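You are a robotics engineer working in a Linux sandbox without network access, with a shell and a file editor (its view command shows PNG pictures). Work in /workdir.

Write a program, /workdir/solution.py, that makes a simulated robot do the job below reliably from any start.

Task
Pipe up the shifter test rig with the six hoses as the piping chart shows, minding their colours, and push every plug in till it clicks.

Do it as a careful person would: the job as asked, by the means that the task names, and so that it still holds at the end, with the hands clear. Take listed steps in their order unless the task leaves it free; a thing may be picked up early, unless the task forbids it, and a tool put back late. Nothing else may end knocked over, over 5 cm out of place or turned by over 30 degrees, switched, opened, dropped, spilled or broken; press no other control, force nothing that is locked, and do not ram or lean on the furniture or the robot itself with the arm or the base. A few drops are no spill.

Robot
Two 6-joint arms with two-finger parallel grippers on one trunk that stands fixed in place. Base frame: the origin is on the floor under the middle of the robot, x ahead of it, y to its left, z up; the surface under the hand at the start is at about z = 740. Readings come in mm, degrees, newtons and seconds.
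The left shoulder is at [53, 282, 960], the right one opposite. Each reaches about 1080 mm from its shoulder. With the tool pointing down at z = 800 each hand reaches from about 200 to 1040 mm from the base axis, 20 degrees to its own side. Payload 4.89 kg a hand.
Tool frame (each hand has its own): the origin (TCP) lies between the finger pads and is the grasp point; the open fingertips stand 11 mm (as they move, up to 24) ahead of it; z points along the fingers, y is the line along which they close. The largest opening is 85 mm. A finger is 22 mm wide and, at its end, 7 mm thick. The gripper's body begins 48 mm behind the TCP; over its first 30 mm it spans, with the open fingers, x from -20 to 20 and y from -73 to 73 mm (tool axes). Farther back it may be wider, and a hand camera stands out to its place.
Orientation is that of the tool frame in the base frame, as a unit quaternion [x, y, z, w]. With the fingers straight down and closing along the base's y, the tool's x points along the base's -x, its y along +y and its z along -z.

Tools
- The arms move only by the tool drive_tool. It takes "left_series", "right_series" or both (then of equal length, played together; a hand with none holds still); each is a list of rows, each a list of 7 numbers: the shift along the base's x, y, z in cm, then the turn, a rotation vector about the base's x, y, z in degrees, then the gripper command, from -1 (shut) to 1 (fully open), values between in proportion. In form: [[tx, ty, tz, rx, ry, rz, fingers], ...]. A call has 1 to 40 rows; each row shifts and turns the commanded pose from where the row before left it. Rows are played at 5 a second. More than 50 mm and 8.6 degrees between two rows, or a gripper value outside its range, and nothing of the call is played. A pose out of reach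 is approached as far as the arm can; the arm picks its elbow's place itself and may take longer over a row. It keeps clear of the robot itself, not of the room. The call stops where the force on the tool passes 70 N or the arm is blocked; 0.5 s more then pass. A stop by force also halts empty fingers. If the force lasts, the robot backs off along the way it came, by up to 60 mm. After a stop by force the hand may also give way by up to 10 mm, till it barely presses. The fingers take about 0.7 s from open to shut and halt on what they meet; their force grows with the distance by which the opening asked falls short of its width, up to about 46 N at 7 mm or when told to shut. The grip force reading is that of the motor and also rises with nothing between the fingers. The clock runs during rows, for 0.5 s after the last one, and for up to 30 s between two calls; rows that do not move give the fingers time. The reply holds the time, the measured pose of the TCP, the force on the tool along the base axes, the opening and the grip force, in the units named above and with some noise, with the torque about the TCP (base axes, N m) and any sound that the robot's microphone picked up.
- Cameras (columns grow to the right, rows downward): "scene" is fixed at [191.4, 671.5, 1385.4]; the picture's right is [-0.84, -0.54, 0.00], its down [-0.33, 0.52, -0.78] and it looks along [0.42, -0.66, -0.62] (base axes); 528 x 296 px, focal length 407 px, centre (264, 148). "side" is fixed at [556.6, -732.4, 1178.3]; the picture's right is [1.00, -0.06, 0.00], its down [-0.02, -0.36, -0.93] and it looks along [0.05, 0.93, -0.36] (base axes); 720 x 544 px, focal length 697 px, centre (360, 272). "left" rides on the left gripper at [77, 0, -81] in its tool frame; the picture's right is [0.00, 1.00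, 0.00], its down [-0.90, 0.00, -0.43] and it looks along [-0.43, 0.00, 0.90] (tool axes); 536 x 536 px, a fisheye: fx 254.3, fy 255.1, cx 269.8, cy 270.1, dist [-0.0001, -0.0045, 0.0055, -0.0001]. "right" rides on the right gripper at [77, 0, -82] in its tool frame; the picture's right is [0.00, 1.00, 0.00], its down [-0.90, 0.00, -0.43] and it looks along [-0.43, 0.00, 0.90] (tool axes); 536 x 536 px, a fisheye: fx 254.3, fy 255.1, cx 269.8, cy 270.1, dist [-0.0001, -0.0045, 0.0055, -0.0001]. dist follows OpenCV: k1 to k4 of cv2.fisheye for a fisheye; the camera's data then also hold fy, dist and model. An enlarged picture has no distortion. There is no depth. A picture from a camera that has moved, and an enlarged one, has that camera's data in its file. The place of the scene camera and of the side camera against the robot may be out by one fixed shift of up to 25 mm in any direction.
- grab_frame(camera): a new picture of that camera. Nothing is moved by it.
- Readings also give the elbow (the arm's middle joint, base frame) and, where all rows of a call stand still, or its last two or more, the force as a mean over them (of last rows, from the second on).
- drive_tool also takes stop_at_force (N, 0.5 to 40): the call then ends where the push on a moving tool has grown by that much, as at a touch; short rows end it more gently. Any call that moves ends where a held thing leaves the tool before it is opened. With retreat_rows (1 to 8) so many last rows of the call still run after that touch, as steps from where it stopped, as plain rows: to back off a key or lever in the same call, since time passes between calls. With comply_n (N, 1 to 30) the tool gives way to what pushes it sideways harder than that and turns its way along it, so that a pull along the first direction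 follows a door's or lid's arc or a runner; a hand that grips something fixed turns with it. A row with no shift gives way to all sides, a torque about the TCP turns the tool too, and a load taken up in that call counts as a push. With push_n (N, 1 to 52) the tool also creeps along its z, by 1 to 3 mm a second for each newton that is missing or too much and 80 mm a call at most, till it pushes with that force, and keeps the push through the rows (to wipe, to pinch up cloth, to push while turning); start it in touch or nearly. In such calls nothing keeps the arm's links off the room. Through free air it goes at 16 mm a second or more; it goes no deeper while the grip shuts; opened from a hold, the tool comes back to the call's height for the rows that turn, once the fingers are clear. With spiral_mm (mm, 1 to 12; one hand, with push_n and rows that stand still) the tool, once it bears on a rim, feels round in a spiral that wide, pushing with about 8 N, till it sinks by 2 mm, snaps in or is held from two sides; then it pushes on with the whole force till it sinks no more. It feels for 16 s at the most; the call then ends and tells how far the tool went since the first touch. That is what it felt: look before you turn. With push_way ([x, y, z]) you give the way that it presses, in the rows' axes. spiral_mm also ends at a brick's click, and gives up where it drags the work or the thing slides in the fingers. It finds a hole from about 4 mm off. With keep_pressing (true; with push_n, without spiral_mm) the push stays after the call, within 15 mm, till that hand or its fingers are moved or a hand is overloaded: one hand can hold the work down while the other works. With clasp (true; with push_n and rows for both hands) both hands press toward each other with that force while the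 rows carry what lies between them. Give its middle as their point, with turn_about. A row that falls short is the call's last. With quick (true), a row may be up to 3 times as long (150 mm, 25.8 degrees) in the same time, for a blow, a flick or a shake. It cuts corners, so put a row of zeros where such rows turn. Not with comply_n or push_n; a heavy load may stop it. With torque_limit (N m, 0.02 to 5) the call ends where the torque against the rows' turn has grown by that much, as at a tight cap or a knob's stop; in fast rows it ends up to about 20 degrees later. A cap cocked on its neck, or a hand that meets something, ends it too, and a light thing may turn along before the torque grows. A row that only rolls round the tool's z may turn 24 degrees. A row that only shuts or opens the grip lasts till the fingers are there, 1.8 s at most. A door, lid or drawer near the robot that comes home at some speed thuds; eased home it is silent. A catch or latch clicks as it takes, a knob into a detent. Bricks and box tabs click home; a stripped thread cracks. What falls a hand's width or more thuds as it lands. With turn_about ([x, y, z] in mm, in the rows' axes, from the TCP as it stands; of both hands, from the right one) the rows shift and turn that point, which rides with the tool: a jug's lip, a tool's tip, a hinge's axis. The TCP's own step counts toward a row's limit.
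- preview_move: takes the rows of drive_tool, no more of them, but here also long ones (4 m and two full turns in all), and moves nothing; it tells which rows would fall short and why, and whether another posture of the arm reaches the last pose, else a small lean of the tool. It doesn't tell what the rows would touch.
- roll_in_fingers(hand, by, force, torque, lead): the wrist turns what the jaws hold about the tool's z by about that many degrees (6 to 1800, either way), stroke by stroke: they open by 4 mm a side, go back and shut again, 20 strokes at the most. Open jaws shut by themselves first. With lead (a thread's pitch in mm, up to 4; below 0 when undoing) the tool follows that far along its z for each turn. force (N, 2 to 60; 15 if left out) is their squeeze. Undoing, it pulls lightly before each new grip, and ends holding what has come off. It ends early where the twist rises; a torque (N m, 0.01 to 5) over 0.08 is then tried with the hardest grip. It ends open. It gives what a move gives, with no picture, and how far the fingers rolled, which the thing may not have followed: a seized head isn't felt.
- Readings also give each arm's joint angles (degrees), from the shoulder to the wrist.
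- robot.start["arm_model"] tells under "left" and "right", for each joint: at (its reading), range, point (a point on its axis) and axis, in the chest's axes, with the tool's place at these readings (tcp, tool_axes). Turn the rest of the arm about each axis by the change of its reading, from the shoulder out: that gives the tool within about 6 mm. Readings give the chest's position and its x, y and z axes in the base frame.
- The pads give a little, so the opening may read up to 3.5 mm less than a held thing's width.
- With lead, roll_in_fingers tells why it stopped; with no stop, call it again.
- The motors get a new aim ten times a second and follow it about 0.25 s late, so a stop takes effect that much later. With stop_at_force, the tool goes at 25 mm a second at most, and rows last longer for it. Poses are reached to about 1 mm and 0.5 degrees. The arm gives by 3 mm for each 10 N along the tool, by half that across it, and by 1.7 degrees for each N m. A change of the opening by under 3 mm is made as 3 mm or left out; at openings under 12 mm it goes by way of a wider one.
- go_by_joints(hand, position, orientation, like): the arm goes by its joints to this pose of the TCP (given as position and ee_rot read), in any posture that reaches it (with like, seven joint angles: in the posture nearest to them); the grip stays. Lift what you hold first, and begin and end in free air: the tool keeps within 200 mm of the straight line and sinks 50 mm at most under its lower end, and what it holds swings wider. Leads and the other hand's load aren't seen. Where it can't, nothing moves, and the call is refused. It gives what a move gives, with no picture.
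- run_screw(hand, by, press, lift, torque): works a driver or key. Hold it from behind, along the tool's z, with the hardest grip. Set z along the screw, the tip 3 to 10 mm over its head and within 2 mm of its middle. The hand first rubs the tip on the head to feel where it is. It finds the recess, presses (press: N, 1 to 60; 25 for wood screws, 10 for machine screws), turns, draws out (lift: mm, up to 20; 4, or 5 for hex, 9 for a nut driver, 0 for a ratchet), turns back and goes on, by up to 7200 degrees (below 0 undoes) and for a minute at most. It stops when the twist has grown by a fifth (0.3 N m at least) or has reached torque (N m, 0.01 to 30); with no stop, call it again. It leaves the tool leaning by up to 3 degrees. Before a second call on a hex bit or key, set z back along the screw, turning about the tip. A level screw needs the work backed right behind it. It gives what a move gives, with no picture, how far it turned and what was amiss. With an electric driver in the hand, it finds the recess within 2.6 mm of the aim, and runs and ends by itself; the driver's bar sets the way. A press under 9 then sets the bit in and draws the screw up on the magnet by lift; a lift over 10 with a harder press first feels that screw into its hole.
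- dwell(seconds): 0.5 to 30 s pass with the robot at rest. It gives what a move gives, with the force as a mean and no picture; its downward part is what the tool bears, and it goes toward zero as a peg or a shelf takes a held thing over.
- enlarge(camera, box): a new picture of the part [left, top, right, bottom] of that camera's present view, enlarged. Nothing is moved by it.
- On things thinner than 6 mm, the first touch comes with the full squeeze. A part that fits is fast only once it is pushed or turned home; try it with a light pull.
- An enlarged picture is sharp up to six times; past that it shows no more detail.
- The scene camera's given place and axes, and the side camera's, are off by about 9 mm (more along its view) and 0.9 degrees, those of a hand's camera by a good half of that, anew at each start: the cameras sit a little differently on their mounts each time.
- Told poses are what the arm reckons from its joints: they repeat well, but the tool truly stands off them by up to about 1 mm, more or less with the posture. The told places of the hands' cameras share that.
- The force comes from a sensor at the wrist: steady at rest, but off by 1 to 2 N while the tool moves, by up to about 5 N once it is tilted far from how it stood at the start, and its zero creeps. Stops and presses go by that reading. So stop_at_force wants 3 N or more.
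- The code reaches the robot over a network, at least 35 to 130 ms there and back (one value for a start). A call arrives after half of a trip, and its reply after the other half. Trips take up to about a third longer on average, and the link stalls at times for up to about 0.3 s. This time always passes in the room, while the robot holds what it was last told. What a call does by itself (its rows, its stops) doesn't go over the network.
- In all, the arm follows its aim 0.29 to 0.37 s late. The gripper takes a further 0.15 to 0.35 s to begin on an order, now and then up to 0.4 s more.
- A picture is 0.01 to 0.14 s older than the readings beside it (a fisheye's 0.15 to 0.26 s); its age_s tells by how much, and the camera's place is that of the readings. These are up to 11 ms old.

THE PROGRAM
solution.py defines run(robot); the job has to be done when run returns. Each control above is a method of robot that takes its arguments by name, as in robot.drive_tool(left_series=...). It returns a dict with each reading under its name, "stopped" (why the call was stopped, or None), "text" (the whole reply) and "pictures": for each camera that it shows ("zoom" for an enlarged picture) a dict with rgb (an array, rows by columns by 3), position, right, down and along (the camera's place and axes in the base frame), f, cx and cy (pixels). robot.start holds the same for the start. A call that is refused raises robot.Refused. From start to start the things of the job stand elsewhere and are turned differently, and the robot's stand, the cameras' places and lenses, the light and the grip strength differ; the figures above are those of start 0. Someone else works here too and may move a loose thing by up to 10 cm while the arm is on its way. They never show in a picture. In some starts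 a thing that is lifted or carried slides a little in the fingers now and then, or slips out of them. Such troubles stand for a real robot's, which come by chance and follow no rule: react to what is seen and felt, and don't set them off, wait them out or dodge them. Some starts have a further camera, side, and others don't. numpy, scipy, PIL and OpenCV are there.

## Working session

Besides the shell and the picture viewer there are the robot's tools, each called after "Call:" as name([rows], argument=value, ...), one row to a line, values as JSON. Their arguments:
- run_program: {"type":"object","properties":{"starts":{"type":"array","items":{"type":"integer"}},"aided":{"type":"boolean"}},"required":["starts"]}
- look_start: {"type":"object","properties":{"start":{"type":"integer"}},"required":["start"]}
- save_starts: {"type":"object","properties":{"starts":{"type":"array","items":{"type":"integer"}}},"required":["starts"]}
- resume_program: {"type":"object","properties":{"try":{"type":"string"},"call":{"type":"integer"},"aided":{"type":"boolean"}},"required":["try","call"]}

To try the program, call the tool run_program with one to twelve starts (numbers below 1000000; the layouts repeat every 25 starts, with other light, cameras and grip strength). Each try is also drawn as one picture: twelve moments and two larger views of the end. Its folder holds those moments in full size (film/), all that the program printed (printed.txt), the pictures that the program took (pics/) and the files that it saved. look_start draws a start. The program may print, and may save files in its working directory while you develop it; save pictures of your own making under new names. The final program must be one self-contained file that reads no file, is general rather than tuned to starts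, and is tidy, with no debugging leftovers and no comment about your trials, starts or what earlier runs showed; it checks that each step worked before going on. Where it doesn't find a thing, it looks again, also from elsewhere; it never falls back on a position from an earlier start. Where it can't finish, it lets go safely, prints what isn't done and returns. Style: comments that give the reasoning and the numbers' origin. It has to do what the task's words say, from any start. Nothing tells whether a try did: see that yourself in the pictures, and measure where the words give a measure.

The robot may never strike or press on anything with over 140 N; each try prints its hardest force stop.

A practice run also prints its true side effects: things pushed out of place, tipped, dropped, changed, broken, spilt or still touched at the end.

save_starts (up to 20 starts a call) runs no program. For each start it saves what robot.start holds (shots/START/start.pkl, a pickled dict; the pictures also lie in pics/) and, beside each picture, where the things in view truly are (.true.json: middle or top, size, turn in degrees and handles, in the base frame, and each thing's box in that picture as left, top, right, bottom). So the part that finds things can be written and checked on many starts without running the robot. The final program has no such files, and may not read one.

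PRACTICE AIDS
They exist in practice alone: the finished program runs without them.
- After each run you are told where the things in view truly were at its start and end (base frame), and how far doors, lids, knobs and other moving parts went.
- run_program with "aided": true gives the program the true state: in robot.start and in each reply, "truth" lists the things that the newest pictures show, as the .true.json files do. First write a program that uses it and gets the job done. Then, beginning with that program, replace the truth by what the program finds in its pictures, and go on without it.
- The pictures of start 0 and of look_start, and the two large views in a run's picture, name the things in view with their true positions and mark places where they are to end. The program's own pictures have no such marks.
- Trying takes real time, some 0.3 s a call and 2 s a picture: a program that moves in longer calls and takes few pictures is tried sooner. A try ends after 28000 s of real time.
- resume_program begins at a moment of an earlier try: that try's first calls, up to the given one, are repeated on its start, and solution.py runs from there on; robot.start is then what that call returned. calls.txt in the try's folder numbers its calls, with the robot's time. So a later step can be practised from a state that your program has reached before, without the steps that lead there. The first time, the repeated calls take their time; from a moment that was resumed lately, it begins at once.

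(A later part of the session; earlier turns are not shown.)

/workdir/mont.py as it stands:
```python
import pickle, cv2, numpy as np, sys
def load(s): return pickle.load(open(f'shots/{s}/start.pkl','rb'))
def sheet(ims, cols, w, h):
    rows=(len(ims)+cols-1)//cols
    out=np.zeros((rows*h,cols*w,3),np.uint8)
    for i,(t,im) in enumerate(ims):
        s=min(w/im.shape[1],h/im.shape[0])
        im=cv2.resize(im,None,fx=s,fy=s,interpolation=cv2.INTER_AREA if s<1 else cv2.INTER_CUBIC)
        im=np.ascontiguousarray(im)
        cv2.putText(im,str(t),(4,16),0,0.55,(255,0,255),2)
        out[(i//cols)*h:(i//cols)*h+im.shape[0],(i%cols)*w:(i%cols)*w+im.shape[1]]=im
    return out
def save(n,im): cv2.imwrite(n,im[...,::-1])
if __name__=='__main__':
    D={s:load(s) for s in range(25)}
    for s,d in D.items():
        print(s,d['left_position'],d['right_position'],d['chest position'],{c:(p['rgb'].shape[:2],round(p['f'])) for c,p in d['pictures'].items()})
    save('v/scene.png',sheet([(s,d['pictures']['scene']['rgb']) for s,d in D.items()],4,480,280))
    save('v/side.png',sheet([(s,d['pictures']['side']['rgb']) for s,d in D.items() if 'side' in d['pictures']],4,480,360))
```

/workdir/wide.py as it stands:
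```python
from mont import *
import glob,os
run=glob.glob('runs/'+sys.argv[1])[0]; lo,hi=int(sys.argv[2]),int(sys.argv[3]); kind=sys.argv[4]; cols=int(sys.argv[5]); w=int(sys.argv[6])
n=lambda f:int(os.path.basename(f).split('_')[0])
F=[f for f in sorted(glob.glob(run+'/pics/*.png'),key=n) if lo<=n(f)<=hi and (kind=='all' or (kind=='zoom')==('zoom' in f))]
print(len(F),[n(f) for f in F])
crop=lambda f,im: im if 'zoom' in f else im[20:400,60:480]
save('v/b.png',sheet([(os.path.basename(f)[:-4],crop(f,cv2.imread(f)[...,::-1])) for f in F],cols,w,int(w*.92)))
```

View /workdir/v/b619.png

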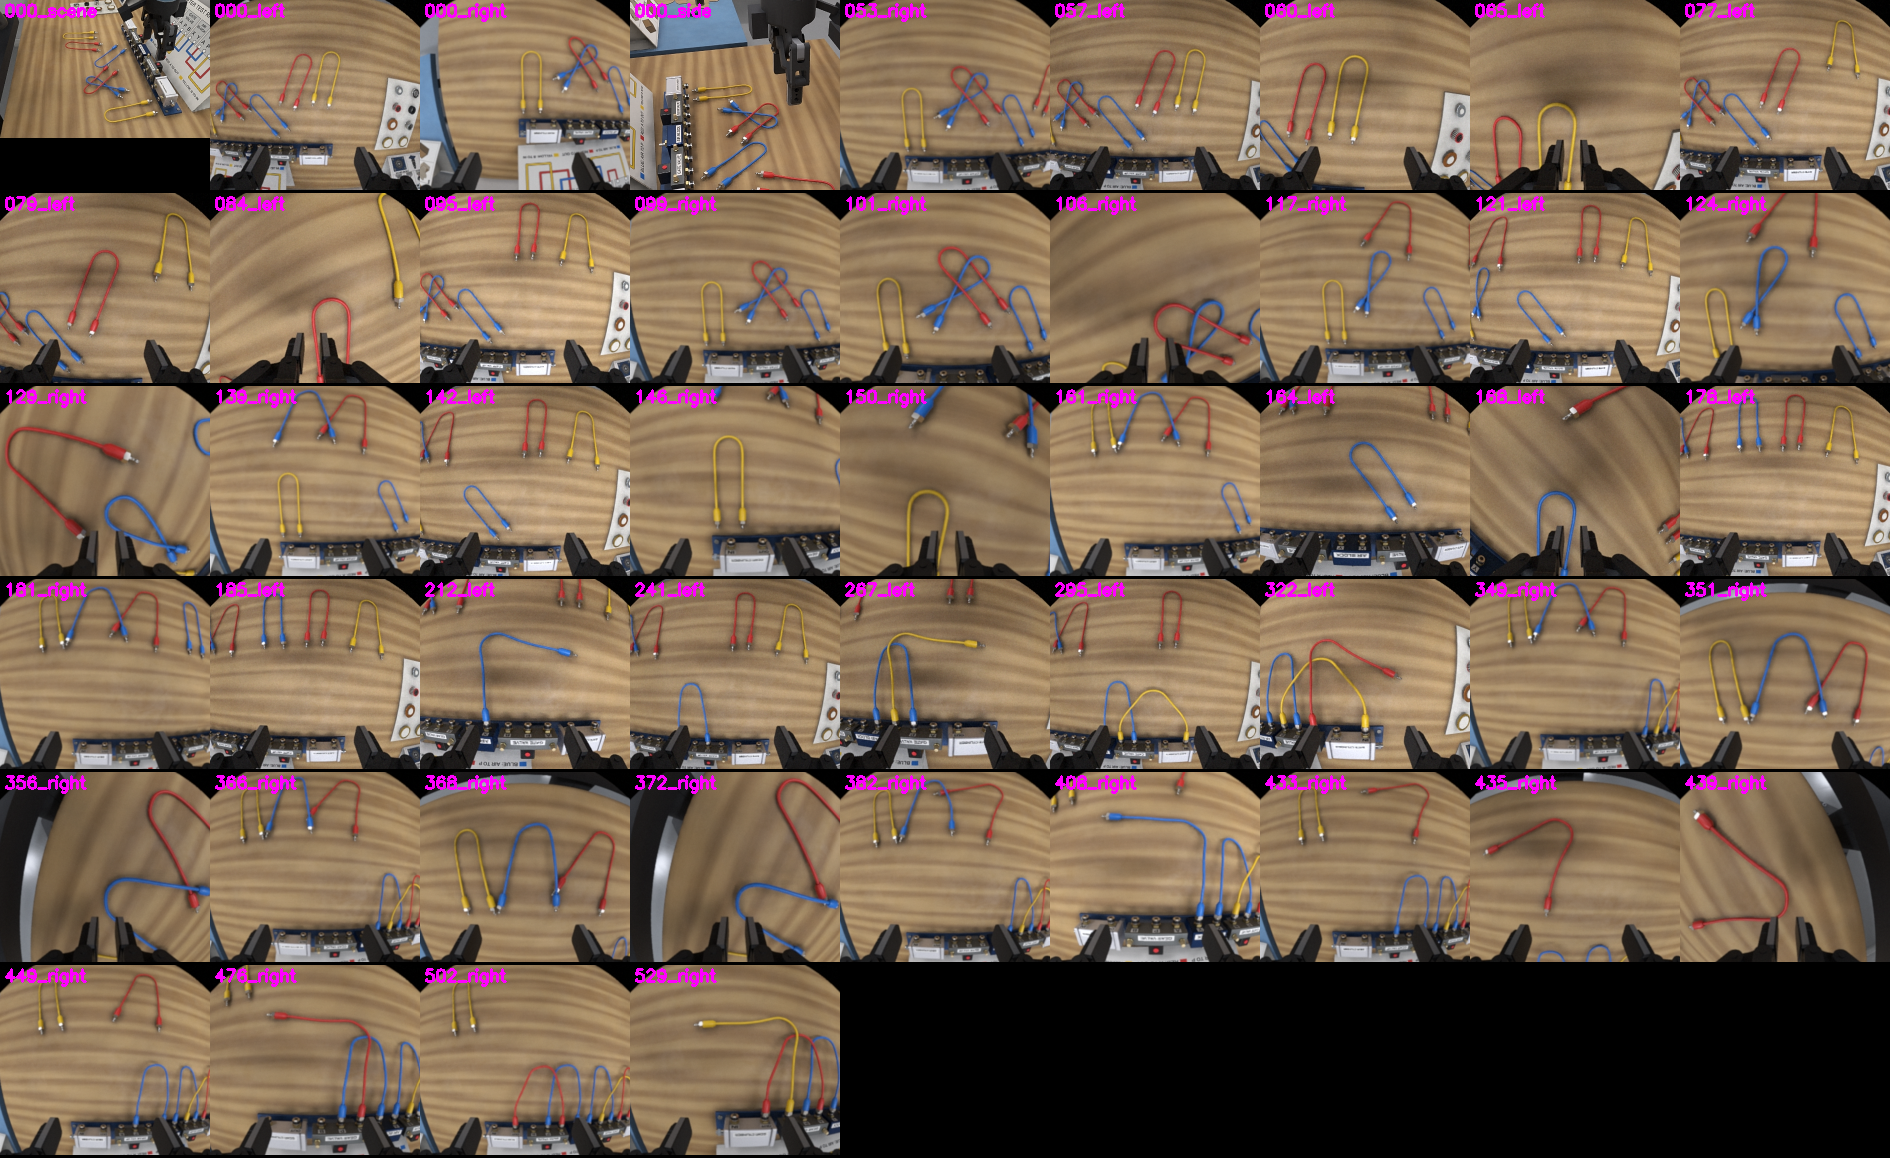

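View /workdir/v/b608.png

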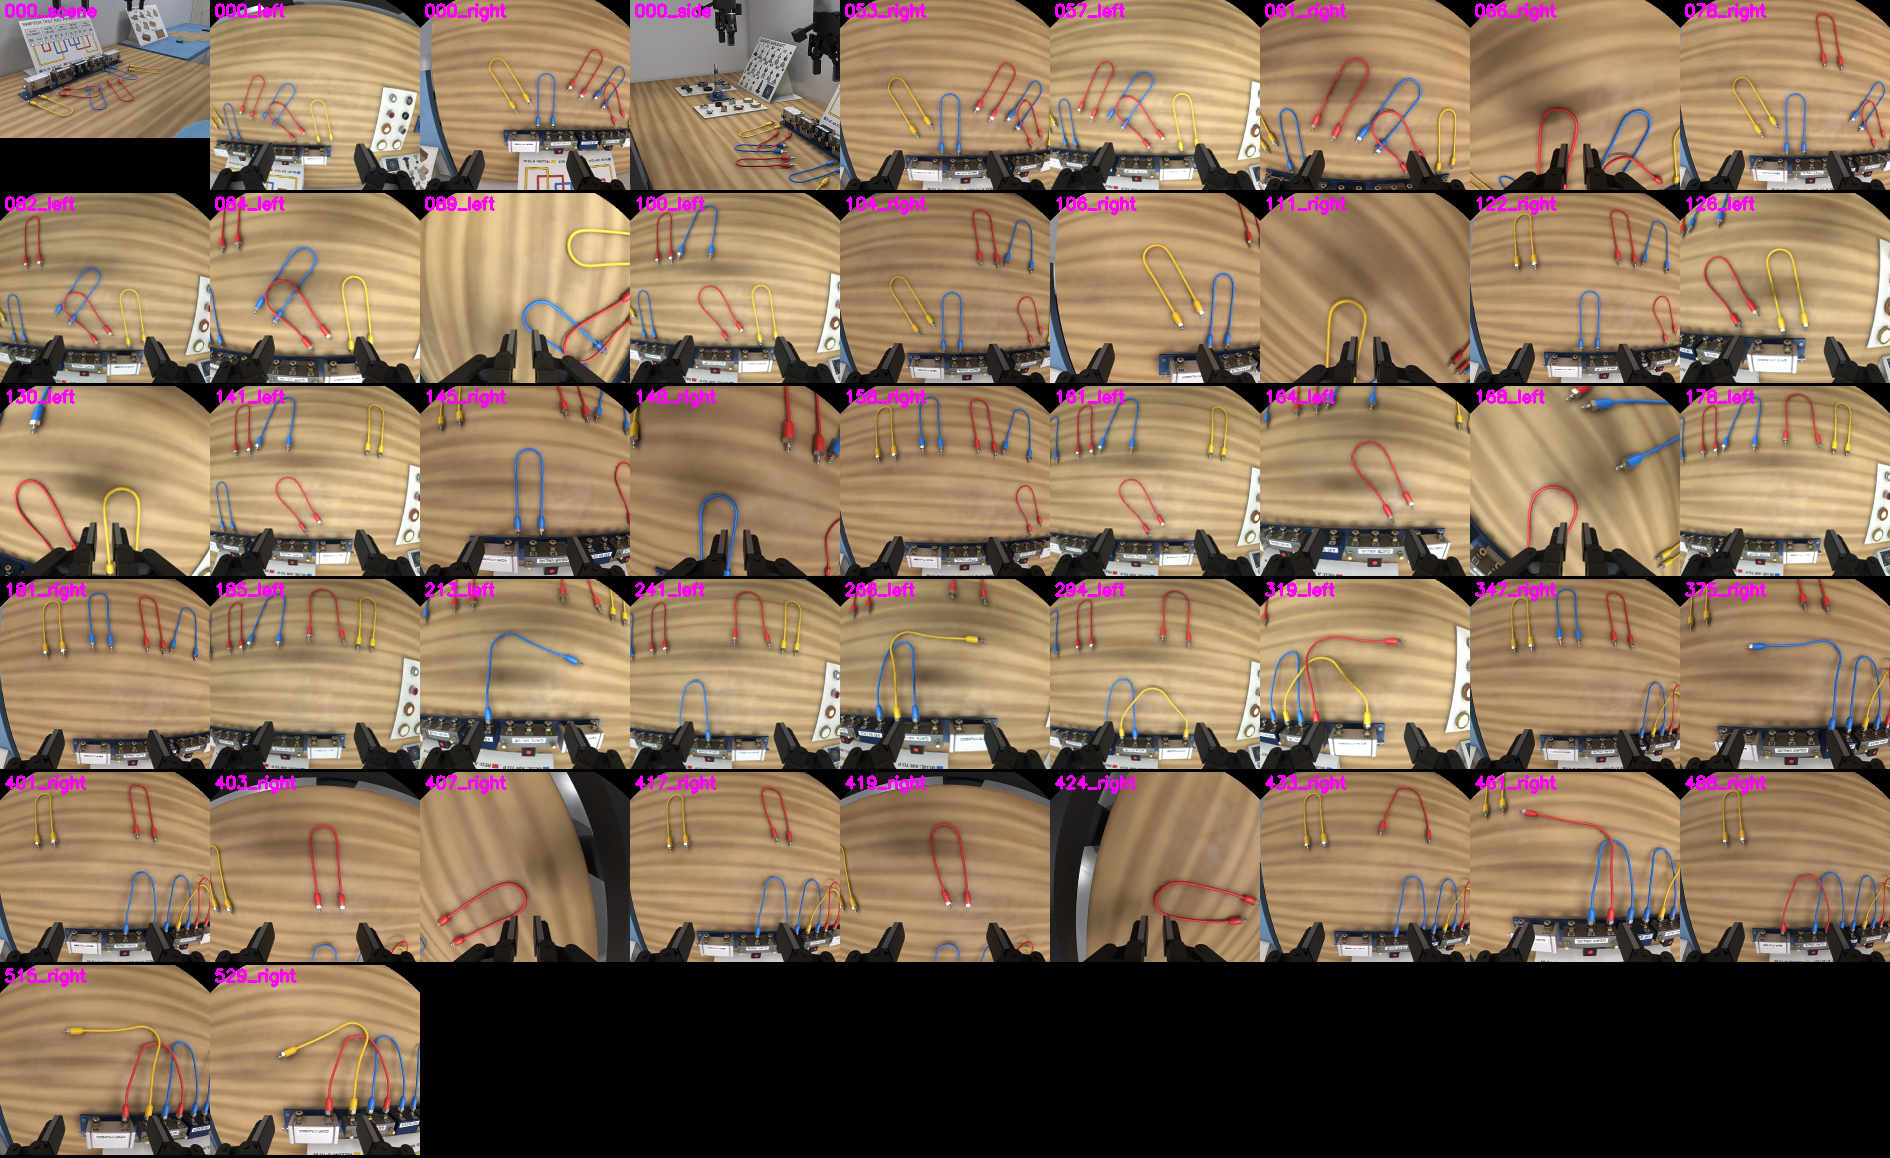

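```bash
cd /workdir && python3 wide.py 037_start608 513 545 all 4 420; sed -n 468,505p runs/037_start608/calls.txt; sed -n 1000,1360p solution.py
```

```text
8 [513, 515, 517, 521, 529, 531, 534, 543]
468 1073.5 s drive_tool
469 1073.7 s enlarge
470 1076.5 s drive_tool
471 1078.7 s drive_tool
472 1080.5 s drive_tool
473 1082.8 s drive_tool
474 1084.7 s drive_tool
475 1085.8 s drive_tool
476 1089.8 s drive_tool
477 1090.0 s grab_frame
478 1093.8 s drive_tool
479 1093.9 s enlarge
480 1096.2 s drive_tool
481 1097.8 s drive_tool
482 1098.0 s enlarge
483 1100.7 s drive_tool
484 1102.9 s drive_tool
485 1104.7 s drive_tool
486 1111.2 s drive_tool
487 1113.0 s drive_tool
488 1114.6 s drive_tool
489 1116.2 s drive_tool
490 1116.3 s enlarge
491 1118.2 s drive_tool
492 1119.8 s drive_tool
493 1121.4 s drive_tool
494 1124.0 s drive_tool
495 1127.0 s drive_tool
496 1128.8 s drive_tool
497 1130.8 s drive_tool
498 1132.0 s drive_tool
499 1133.6 s drive_tool
500 1133.8 s enlarge
501 1135.4 s drive_tool
502 1135.6 s enlarge
503 1137.4 s drive_tool
504 1137.6 s enlarge
505 1139.4 s drive_tool
        # It lies on the table, which tells its height and tilt better than an outline with glints in it does.
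        lying = plug.with_values(np.r_[plug.middle[:2], hand.table + PLUG_REST, plug.yaw, PLUG_TILT])
        plug, _ = fit_plug(lying, sights, np.array([8, 8, 0.05, 15, 0.2]), first_reach=2.0)
    if share < 0.45:
        return None
    return grasp(hand, plug)


def carry(grip, offset, swing):
    """Bring a plug over a port's front, 14 mm short of it. True if nothing caught and it is still held.

    It comes in from swing mm to the side, where friction then keeps the hose's other plug, clear of the ports.
    """
    hand, rig = grip.hand, grip.hand.rig
    plug = grip.now()
    distance, _ = rig.local(plug.point(PLUG_LENGTH))
    poses = [(hand.aim + (hand.table + CARRY_HEIGHT - plug.middle[2]) * UP, None)]
    if distance > 160:
        poses.append(grip.pose_for(rig.spot(135, offset + swing, CARRY_HEIGHT)))
    poses += [grip.pose_for(rig.spot(14, offset + side, CARRY_HEIGHT)) for side in (swing, 0)]
    hand.follow(poses, step=20, rest=0, stop_at_force=GENTLE)
    return not hand.stopped and grip.holds()


def enter(grip, offset):
    """Line the held plug up with a port and feel its nipple into the bore. True once it is in."""
    hand, rig = grip.hand, grip.hand.rig
    hand.place(*grip.pose_for(rig.spot(11, offset, PORT_HEIGHT + SAG)))
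    if not (grip.holds() and grip.look_again()):
        return False
    for side, up in PROBES:
        position, turn = grip.pose_for(rig.spot(3, offset + side, PORT_HEIGHT + SAG + up))
        hand.place(position, turn)
        if not grip.holds():
            break
        hand.shift(12 * rig.inward, step=2, rest=2, stop_at_force=20)
        if grip.depth() > 2.5 or "snap" in hand.heard:         # the rim would have stopped it at 0
            return True
        hand.go(position, turn, step=4, rest=0)
    return False


def push_home(grip):
    """Push a plug that is in its bore harder and harder until it clicks, then take the load off. True if it clicked."""
    hand, inward = grip.hand, grip.hand.rig.inward
    for force in (30.0, 42.0, 54.0):                           # push fits go home at 45 N at most
        if "snap" in hand.heard or not grip.holds():
            break
        hand.shift((max(SEAT_DEPTH - grip.depth(), 0.0) + (force + hand.force @ inward) * GIVE) * inward, step=1.5)
    clicked = "snap" in hand.heard
    hand.shift((hand.force + 2.0 * inward) * GIVE, step=3)
    return clicked


def lay_down(grip):
    """Put a plug that didn't go in onto the table, far enough from the rig to be taken again.

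    One that withstands a light pull is left in its port.
    """
    hand = grip.hand
    if grip.holds():
        hand.shift(-max(grip.depth() + 70, 0.0) * hand.rig.inward, step=5, stop_at_force=15)
    if grip.holds() and grip.depth() < 0:
        hand.shift((hand.table + PLUG_REST + 1 - grip.now().middle[2]) * UP, step=4, stop_at_force=5)


def see_in_port(hand, colour, offset):
    """The plug of this colour that is in a port, or None if none is seen there from any of three places."""
    rig = hand.rig
    seated = rig.seated_plug(offset, colour)
    rise(hand)
    for back, side in ((20, 0), (-20, 25), (45, -25)):
        hand.opening = PLUG_OPENING + 3
        hand.go(rig.spot(back, offset + side, TRAVEL_HEIGHT), tool_turn(rig.yaw), rest=3)
        sight = sight_of(hand, seated)
        plug, share = fit_plug(seated, [sight], np.array([6, 0.7, 0.1, 1.0, 0.2]), first_reach=8.0)
        if share > 0.5:
            return plug
    return None


def push_again(hand, plug):
    """Take hold of a plug that stands out of its port and push it home."""
    position, turn = plug_pose(plug)
    hand.place(position + 45 * UP, turn)
    grip = grasp(hand, plug)
    if grip is not None:
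        push_home(grip)
        let_go(hand, PLUG_OPENING + 3)


# Loose hoses wait in lanes 145 mm apart, in the order in which they lie, from FRONT to LANE_END before the ports.
# A hose in its ports hangs out by 180 mm; a U with its plugs is 195 mm long and, once pulled, up to 110 mm wide.
LANES = {("yellow", 1): 362, ("red", 1): 217, ("blue", 1): 72, ("red", -1): -72, ("blue", -1): -217, ("yellow", -1): -362}
FRONT, LANE_END = 195.0, 440.0
HOME = 1.5                     # a plug that has clicked is seen within this of its seat; one that hasn't, 4 mm out


def side_of(offset):
    return 1 if offset > 0 else -1


class Job:
    """The left hand serves the left half of the rig (side +1), the right hand the right half (side -1)."""

    def __init__(self, robot):
        self.robot = robot
        self.hands = {1: Hand(robot, "left"), -1: Hand(robot, "right")}
        self.seated = {}           # the colour of the plug in each port that has one, by the port's offset
        self.home = set()          # the ports whose plug was last seen fully in
        self.active = None         # the side of the hand that is at work
        self.sides = {}            # the newest map of each side, as long as nothing has been moved there
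        self.looks = 0

    def park(self, hand):
        rise(hand)
        hand.go(np.array([480.0, hand.sign * 400.0, hand.table + 280.0]), tool_turn(), rest=0)

    def use(self, sign):
        """The hand of that side, with the other one out of its way."""
        if self.active != sign:
            self.park(self.hands[-sign])
            self.active = sign
        return self.hands[sign]

    def prepare(self):
        """Find the rig roughly in wide pictures, then let each hand measure the table and the ports. True if that worked."""
        views = [View(self.robot.start["pictures"][hand.side]) for hand in self.hands.values()]
        waiting = list(self.hands)
        for attempt in range(4):
            rough, score = find_rig(views, TABLE_GUESS)
            while waiting and score > 0.45:                    # bare wood scores a third, the rig 0.6 or more
                sign = waiting[0]
                spots = [rough.spot(430 - 25 * k, sign * (140 + 55 * ((k + attempt) % 4))) for k in range(4)]
                if not (feel_table(self.use(sign), spots) and calibrate(self.hands[sign], rough)):
                    break
                waiting.pop(0)
            if not waiting:
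                return True
            views = []
            for sign in self.hands:
                hand = self.use(sign)
                hand.opening = FULL_GAP
                rise(hand)
                lookout = np.array([560.0 + 40 * attempt, sign * (90.0 + 50 * attempt), TABLE_GUESS + 270])
                hand.go(lookout, tool_turn(0, 15), rest=4)
                views.append(hand.look())
        return False

    def survey(self, sign, distance, offset, height=260.0):
        """A map from over this place, or rather from near it: each look is from elsewhere, in case one misses something."""
        self.looks += 1
        shift = 18.0 * heading(137.5 * self.looks)
        return survey(self.use(sign), distance + shift[0] / 2, offset + shift[1], height, self.seated)

    def survey_side(self, sign):
        self.sides[sign] = self.survey(sign, 205, sign * 180, 350)
        return self.sides[sign]

    def loose_hoses(self):
        """The loose hoses on both sides, each with the side whose ports it is meant for, as [(hose, side)]."""
        maps = [self.sides.get(sign) or self.survey_side(sign) for sign in (self.active, -self.active)]
        seen = [hose for table_map in maps for hose in table_map.hoses if hose.seat is None]
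        hoses, result = [], []
        for hose in sorted(seen, key=lambda h: (h.second is None, -h.map.hand.sign * h.offset)):     # the maps overlap
            if not any(hose.shares_plug(other, 18.0) for other in hoses):
                hoses.append(hose)
        for hose in hoses:
            sides = [sign for sign in self.hands if all(c != hose.colour or side_of(p) != sign for p, c in self.seated.items())]
            twins = [h.offset for h in hoses if h.colour == hose.colour and h.second and hose.second]
            parting = np.mean(twins if len(twins) == 2 else [LANES[hose.colour, sign] for sign in self.hands])
            if sides:
                result.append((hose, sides[0] if len(sides) == 1 else side_of(hose.offset - parting)))
        return result

    def astray(self, hose):
        """Whether a loose hose lies where connected ones will hang, or out of its lane and across another hose."""
        if hose.seat is not None:
            return False
        if hose.second is None:                                # among connected hoses, a lone plug may be a mistake
            return hose.nearest < FRONT and not self.seated
        off_lane = min(abs(hose.offset - LANES[hose.colour, sign]) for sign in self.hands)
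        return hose.nearest < FRONT or (off_lane > 40 and hose.overlaps())

    def tow(self, hose, sign):
        """Bring a loose hose into its lane on that side, so that the plugs trail and point at the rig. True if it was moved."""
        distance, offset = hose.map.hand.rig.local(hose.bend)
        self.sides = {side: m for side, m in self.sides.items() if side != sign and not any(map(m.holds, hose.points))}
        table_map = self.survey(sign, distance - 65, offset)
        hand, rig = table_map.hand, table_map.hand.rig
        again = [h for h in table_map.hoses if h.seat is None and len(h.path) > 25 and h.shares_plug(hose, 30.0)]
        hose = max(again, key=lambda h: (h.second is not None, len(h.path)), default=None)
        if hose is None:
            self.sides.clear()
            return False
        # A neat hose is held 10 steps beside its bend: on the bend its legs would spread, farther off they would close.
        middle = np.linalg.norm(hose.path - hose.bend, axis=1).argmin()
        beside = 10 if distance < LANE_END - 100 and hose.is_neat() and not self.seated else 2
        swing = np.clip(wrap(rig.yaw - hose.yaw), -MOST_SWING, MOST_SWING)
        held = pinch(hose, [middle - beside, middle + beside], swing, self.seated)
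        if held is None:
            return False
        (centre, yaw), lane = held, LANES[hose.colour, sign]
        end = rig.spot(LANE_END, lane)
        if np.linalg.norm(centre - hose.bend) > 20:
            # Held by a leg, it is pulled along the table, since it would kink if it hung.
            way = [(rig.spot(np.clip(distance + 20, FRONT + 35, LANE_END), lane), 22), (end, 22)]
        else:
            # Lifted until it hangs, which frees it of other hoses and restores its shape, and draped down.
            end = within_reach(hand, end, 3.0)
            way = [(end + 150 * rig.inward, 190), (end + 50 * rig.inward, 95), (end, 22)]
        reach = Rotation.from_euler("z", swing, degrees=True).apply(centre - hose.bend)
        drag(hand, [(point + reach, lift) for point, lift in way], yaw + swing)
        return True

    def sort_out(self, most_tows):
        """Lay the loose hoses into their lanes, so that none gets buried. The rearmost goes first: its way is free."""
        failures = 0
        for _ in range(most_tows):
            strays = sorted((pair for pair in self.loose_hoses() if self.astray(pair[0])), key=lambda pair: -pair[0].farthest)
            if not strays:
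                return
            failures = 0 if self.tow(*strays[failures % len(strays)]) else failures + 1

    def free_plug(self, hose, plug, sign):
        """Move a plug that the fingers can't get at by its hose, to a clear place on that side of the other plug."""
        hand, mate = hose.map.hand, hose.second if plug is hose.first else hose.first
        options = []
        for lag in (0, 15, 30, 45):            # friction holds the springy U within these bounds
            for side in range(45, 160, 14):
                rear = mate.rear - lag * heading(mate.yaw) + sign * side * mate.side
                goal = Plug(plug.colour, [*rear[:2], hose.map.level], mate.yaw + sign * (side - 52) / 3)
                way = np.linalg.norm(goal.middle - plug.middle)
                if way > 20 and hand.rig.clears(*plug_pose(goal), PLUG_OPENING + 12, self.seated):
                    crowding = hose.map.crowding(goal.point(GRASP_POINT), goal.yaw, PLUG_OPENING + 16, plug.colour, np.inf, plug)
                    options.append((crowding / CLEAR + abs(side - 70) / 50 + way / 200, goal))
        if not options:
            return
        goal = min(options, key=lambda option: option[0])[1]
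        swing = np.clip(wrap(goal.yaw - plug.yaw), -MOST_SWING, MOST_SWING)
        held = pinch(hose, [6 if plug is hose.first else len(hose.path) - 7], swing, self.seated, leeway=20.0)
        if held:
            centre, yaw = held
            reach = Rotation.from_euler("z", swing, degrees=True).apply(centre - plug.rear)
            # Drawn back by its length first, since it may lie under a hose that hangs from a port.
            hand.shift(10 * UP - PLUG_LENGTH * plug.axis, step=10, rest=0, stop_at_force=GENTLE)
            drag(hand, [(goal.rear + reach, 55)], yaw + swing, hose.seat)

    def draw_out(self, hose):
        """Where a hose from a port can't be followed to its other plug, pull its last sure piece out into the open."""
        hand, rig = hose.map.hand, hose.map.hand.rig
        held = len(hose.path) > 20 and pinch(hose, [min(len(hose.path) - 5, 48)], 0.0, self.seated)
        if held:
            centre, yaw = held
            length = np.linalg.norm(hose.path - centre, axis=1).argmin() * TRACE_STEP
            way = heading(rig.yaw + 180 - side_of(hose.seat) * (15 + self.looks * 17 % 30))
            drag(hand, [(hose.first.rear + 0.85 * length * way, 55)], yaw, hose.seat)

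    def check(self, colour, port):
        """See whether a port has its plug, push one that stands out again, and note the outcome."""
        hand = self.use(side_of(port))
        self.home.discard(port)
        for pushes_left in (2, 1, 0):
            plug = see_in_port(hand, colour, port)
            if plug is None:
                self.seated.pop(port, None)
                return
            self.seated[port] = colour
            if hand.rig.local(plug.point(NUT_END))[0] < HOME:
                self.home.add(port)
                return
            if pushes_left:
                push_again(hand, plug)

    def plug_in(self, plug, port, swing):
        hand = self.use(side_of(port))
        self.sides.clear()
        grip = take_plug(hand, plug)
        if grip is None:
            return
        entered = carry(grip, port, swing) and enter(grip, port)
        if not (entered and push_home(grip)):
            lay_down(grip)
        let_go(hand, PLUG_OPENING + 3)
        if entered:
            self.check(plug.colour, port)

    def first_end(self, colour, port, tidy):
        """One step toward getting a loose hose of this colour into a port. With tidy, disorder is put right first."""
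        sign = side_of(port)
        table_map, rig = self.survey_side(sign), self.hands[sign].rig
        whole = [h for h in table_map.hoses if h.colour == colour and h.seat is None and h.second]
        hose = max(whole, key=lambda h: sign * h.offset, default=None)
        if tidy and any(self.astray(h) for h in table_map.hoses):
            self.sort_out(3)
        elif hose is None or sign * hose.offset < -40:         # it may be partly hidden, or on the other side
            self.sides.pop(-sign, None)
            hose = max((h for h, _ in self.loose_hoses() if h.colour == colour), key=lambda h: sign * h.offset, default=None)
            if hose is not None:
                self.tow(hose, sign)
        elif tidy and not (hose.is_neat() and sign * (rig.local(hose.end_on(sign).middle)[1] - port) > 20):
            # The outer plug trails. Unless it sets out from well beyond the port, it runs into the hoses that hang there.
            self.tow(hose, sign)
        elif can_take(table_map, hose.end_on(-sign), self.seated):
            self.plug_in(hose.end_on(-sign), port, sign * 70)
        else:
            self.free_plug(hose, hose.end_on(-sign), -sign)

    def second_end(self, port, tidy):
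        """One step toward getting the free plug of the hose that hangs in this port's mate into this port."""
        seat = MATE[port]
        sign, outward = side_of(port), side_of(port - seat)
        for distance, height in ((120, 270), (170, 350)):      # close by, where the plug tends to roll, then more widely
            table_map = self.survey(sign, distance, seat + 90 * outward, height)
            hose = next((h for h in table_map.hoses if h.seat == seat), None)
            if hose is not None and hose.second is not None:
                break
        if tidy and any(self.astray(h) for h in table_map.hoses):
            self.sort_out(2)
        elif hose is None or hose.second is None:
            self.check(self.seated[seat], seat)
            if hose is not None and seat in self.seated:
                self.draw_out(hose)
        elif can_take(table_map, hose.second, self.seated):
            self.plug_in(hose.second, port, 0)
        else:
            self.free_plug(hose, hose.second, outward)

    def connect(self, colour, inner, outer):
        """Every step begins with a new look, so whatever slipped or was moved is simply found where it now is."""
        self.hands[side_of(inner)].misses.clear()
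        for attempt in range(12):
            tidy = attempt % 4 < 3                             # disorder that won't go away must not hold up the job
            empty = [port for port in (inner, outer) if port not in self.seated]
            if len(empty) == 2:
                self.first_end(colour, inner, tidy)
            elif empty:
                self.second_end(empty[0], tidy)
            else:
                return

    def pipe_up(self):
        self.sort_out(12)
        colours = {PORTS[name]: colour for colour, *names in CHART for name in names}
        for _ in range(3):
            for colour, inner, outer in CHART:
                self.connect(colour, PORTS[inner], PORTS[outer])
            for port in sorted(colours):       # later work may have tugged at a plug
                self.check(colours[port], port)
            if len(self.home) == len(PORTS):
                return

    def leave(self):
        """Open the fingers where they are and take both hands clear."""
        for hand in self.hands.values():
            if hand.opening < HOSE_OPENING:
                hand.set_opening(PLUG_OPENING)
            self.park(hand)


def run(robot):
```

View /workdir/v/b.png

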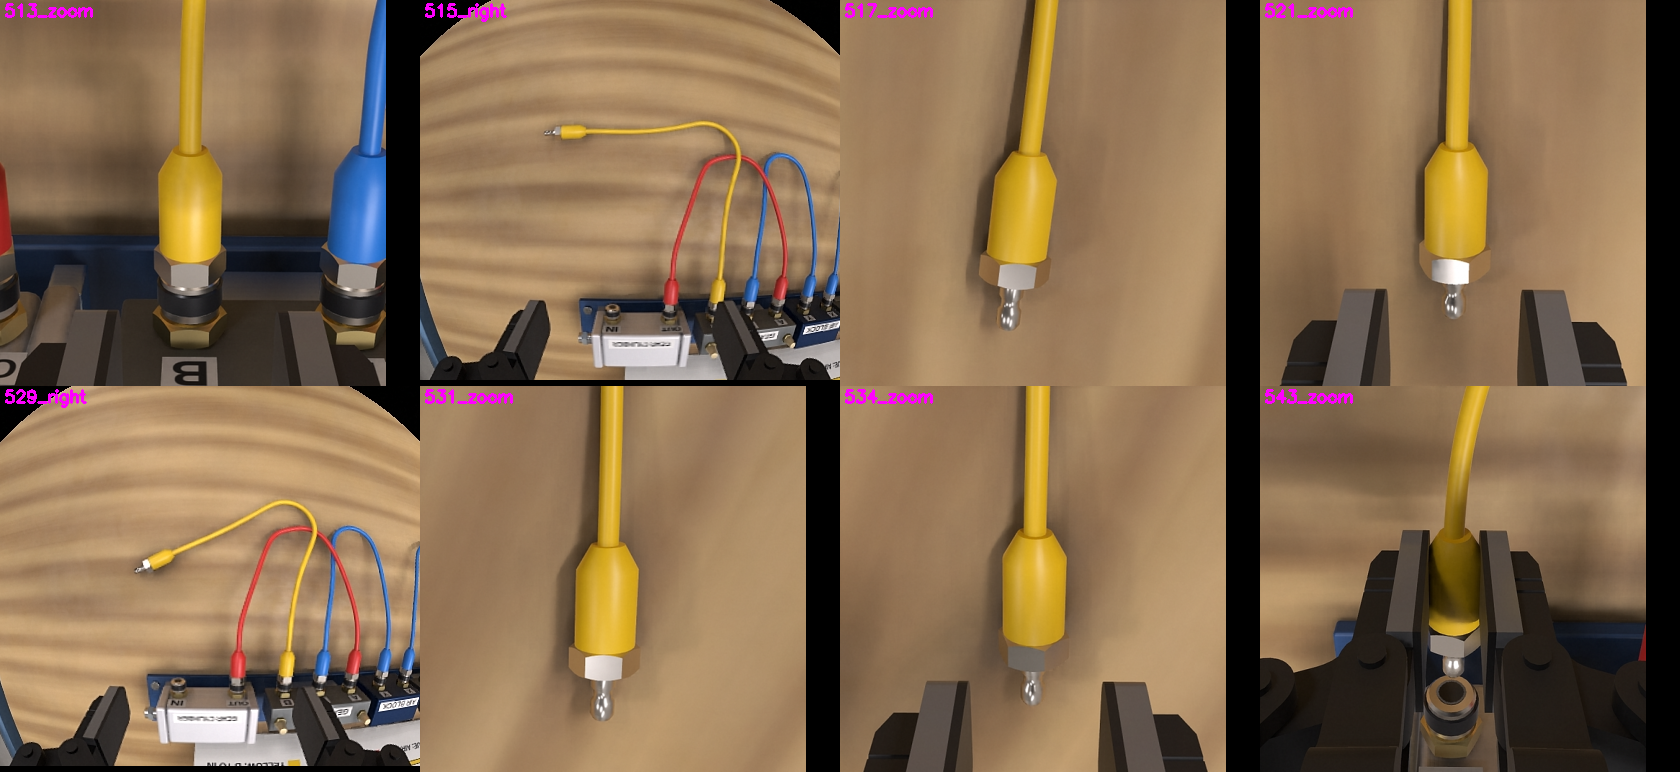

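```bash
cd /workdir && ls runs/037_start608 runs/037_start608/film; sed -n 462,490p runs/037_start608/calls.txt; grep -v -E '^[0-9]+ [0-9.]+ s [a-z_]+$' runs/037_start*/calls.txt | head; grep -n "def grasp" -A32 solution.py; grep -n "def let_go" -A14 solution.py; sed -n '/^def run/,$p' solution.py; grep -n -i -E "open\(|DEV|pickle|imwrite|truth|np\.load" solution.py; python3 -m py_compile solution.py && echo ok; md5sum solution.py runs/037_start608/*.py 2>/dev/null
```

```text
runs/037_start608:
calls.txt
film
film.png
pics
printed.txt
solution.py

runs/037_start608/film:
00_0s.png
01_36s.png
02_62s.png
03_110s.png
04_174s.png
05_249s.png
06_337s.png
07_495s.png
08_691s.png
09_901s.png
10_1000s.png
11_1166s.png
462 1063.4 s drive_tool
463 1063.6 s grab_frame
464 1067.9 s drive_tool
465 1068.1 s enlarge
466 1070.3 s drive_tool
467 1071.9 s drive_tool
468 1073.5 s drive_tool
469 1073.7 s enlarge
470 1076.5 s drive_tool
471 1078.7 s drive_tool
472 1080.5 s drive_tool
473 1082.8 s drive_tool
474 1084.7 s drive_tool
475 1085.8 s drive_tool
476 1089.8 s drive_tool
477 1090.0 s grab_frame
478 1093.8 s drive_tool
479 1093.9 s enlarge
480 1096.2 s drive_tool
481 1097.8 s drive_tool
482 1098.0 s enlarge
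483 1100.7 s drive_tool
484 1102.9 s drive_tool
485 1104.7 s drive_tool
486 1111.2 s drive_tool
487 1113.0 s drive_tool
488 1114.6 s drive_tool
489 1116.2 s drive_tool
490 1116.3 s enlarge
872:def grasp(hand, plug):
873-    """Close on a plug's barrel from just above; pads that catch the nut's edge go back a little. Returns a Grip or None."""
874-    return Grip(hand, plug) if close_on(hand, *plug_pose(plug), 2 * BARREL_RADIUS, -2.5 * plug.axis) else None
875-
876-
877-def can_take(table_map, plug, seated):
878-    """Whether the fingers have room at a plug, the wrist can turn to it, and it hasn't been missed there twice."""
879-    hand = table_map.hand
880-    crowding = table_map.crowding(plug.point(GRASP_POINT), plug.yaw, PLUG_OPENING, plug.colour, BARREL_RADIUS, plug)
881-    position, turn = plug_pose(plug)
882-    return (crowding < CLEAR and abs(plug.yaw) < MOST_YAW and misses_near(hand, position, 8.0) < 2
883-            and hand.rig.clears(position, turn, PLUG_OPENING, seated))
884-
885-
886-def hose_below(hand, colour, centre, yaw):
887-    """The point beside centre where a hose with that heading runs, or None if it is no longer there.
888-
889-    The camera of a hand that hovers over a hose is in line with it, so one that rides on others shows no parallax.
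890-    """
891-    view, side, across = hand.look(), heading(yaw + 90), np.arange(-14.0, 14.1, 0.5)
892-    strip = view.sample(hose_strengths(view.rgb, hand.wood), grid(centre, heading(yaw), side, np.arange(-5.0, 6), across))
893-    profile = ndimage.gaussian_filter1d(strip[..., COLOURS.index(colour)].mean(axis=1), 2.5)
894-    profile = (profile - np.percentile(profile, 25)) * (1 - (across / 25) ** 2)        # of two, the nearer one
895-    return centre + across[profile.argmax()] * side if profile.max() > 0.1 else None
896-
897-
898-def pinch(hose, wanted, swing, seated, leeway=60.0):
899-    """Pinch a hose at the clear place nearest to one of the wanted steps of its path.
900-
901-    A place leeway mm off counts as badly as one that is barely clear. Of the two yaws that fit a place, the one
902-    that leaves the wrist room to turn by swing is taken. Returns the place and that yaw, or None.
903-    """
904-    hand, options = hose.map.hand, []
851:def let_go(hand, opening):
852-    hand.set_opening(opening)
853-    rise(hand)
854-
855-
856-def within_reach(hand, point, margin=0.0):
857-    """The point itself, or the nearest one to which the arm can fold: 290 mm from its shoulder's second joint."""
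858-    joint = np.array([55.0, 420.0 * hand.sign, point[2]])
859-    return joint + unit(point - joint) * max(np.linalg.norm(point - joint), 290.0 + margin)
860-
861-
862-def hose_pose(hand, point, yaw):
863-    """The pose for pinching a hose: the fingertips reach below its middle, and lean a little in case they graze the table."""
864-    return np.r_[within_reach(hand, point)[:2], hand.table + FINGER_REACH + 0.9], tool_turn(yaw, -2.0)
865-
def run(robot):
    job = Job(robot)
    try:
        if job.prepare():
            job.pipe_up()
        else:
            print("The rig's ports were not found.")
    except robot.Refused as refusal:
        print("Stopped, since the robot refused a call:", refusal)
    job.leave()
    missing = [name for name, port in PORTS.items() if port not in job.home]
    print("Not done: no plug is home in " + ", ".join(missing) + "." if missing else "All twelve plugs are home.")
ok
4d37de158580d0d5197c18f5a4193f0c  solution.py
4d37de158580d0d5197c18f5a4193f0c  runs/037_start608/solution.py
```

```bash
cd /workdir && for s in 602 640 622; do python3 wide.py 037_start$s 1 2000 wide 10 190 >/dev/null && cp v/b.png v/b$s.png; done
```

```text
(no output)
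```

View /workdir/v/b602.png

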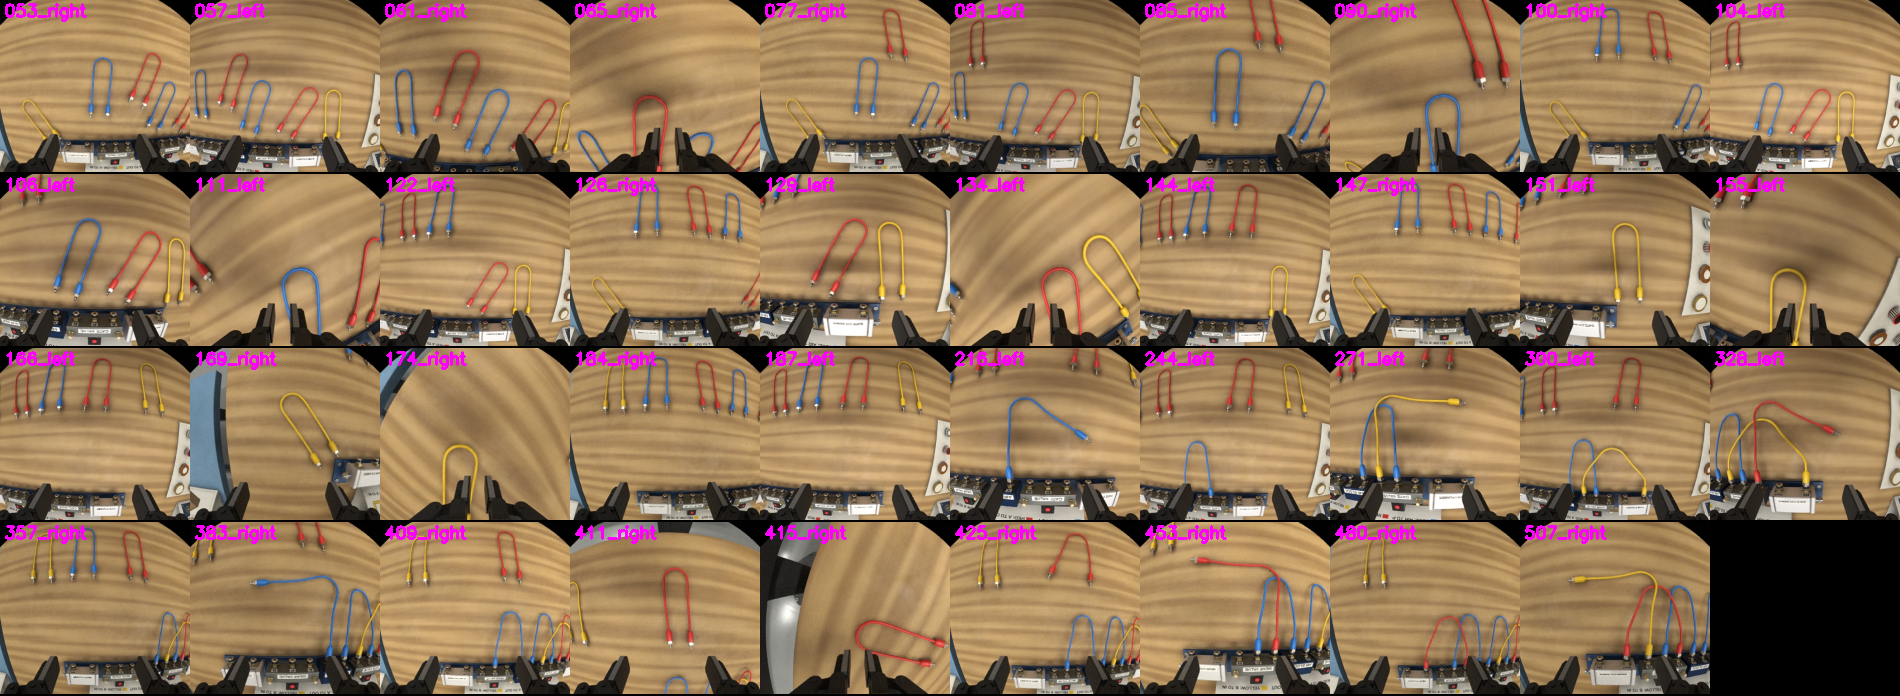

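View /workdir/v/b640.png

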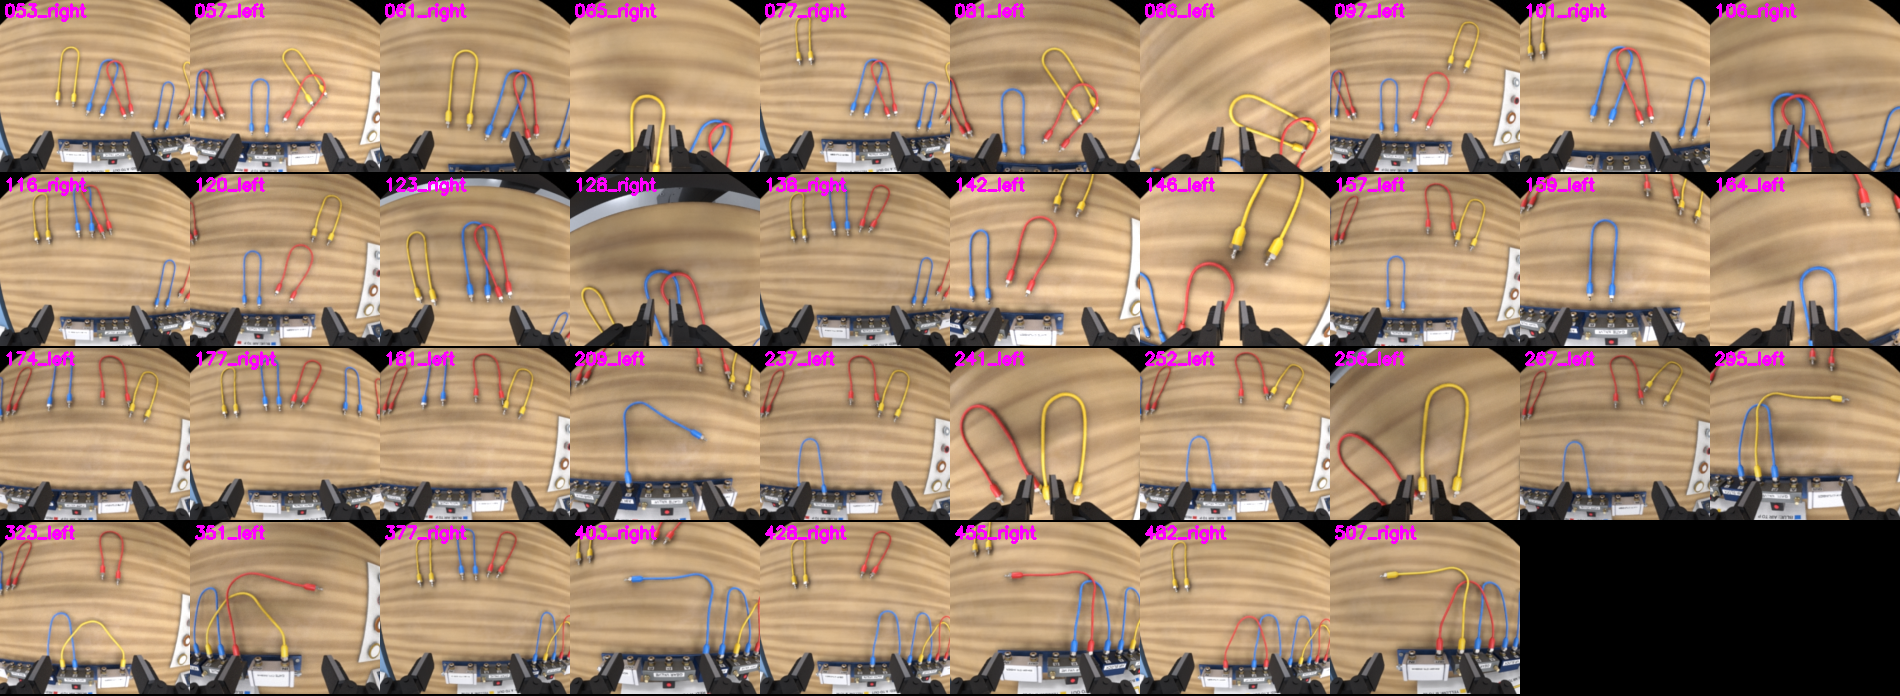

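View /workdir/v/b622.png

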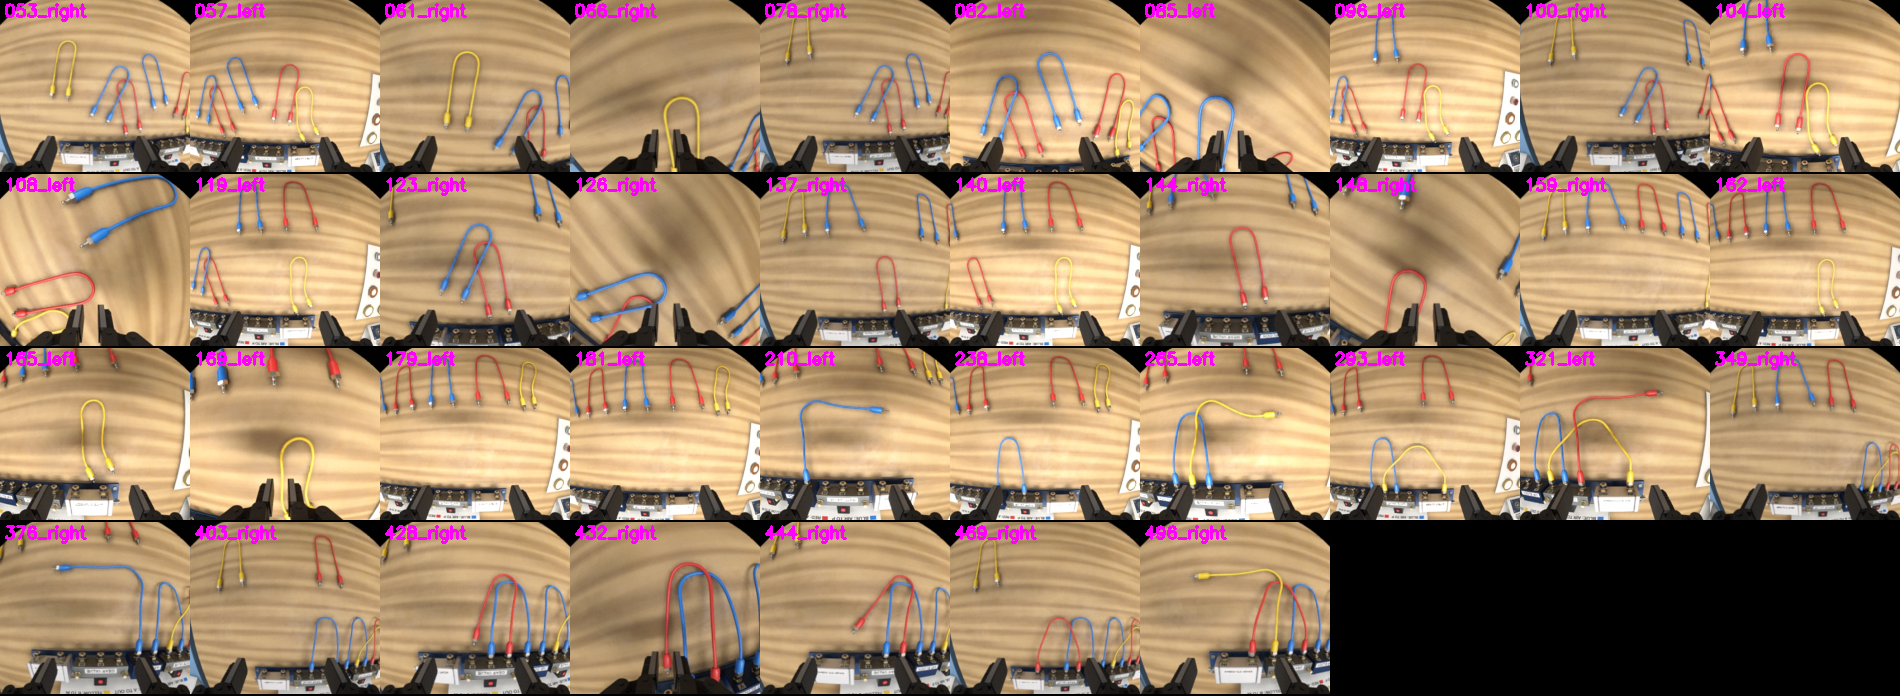

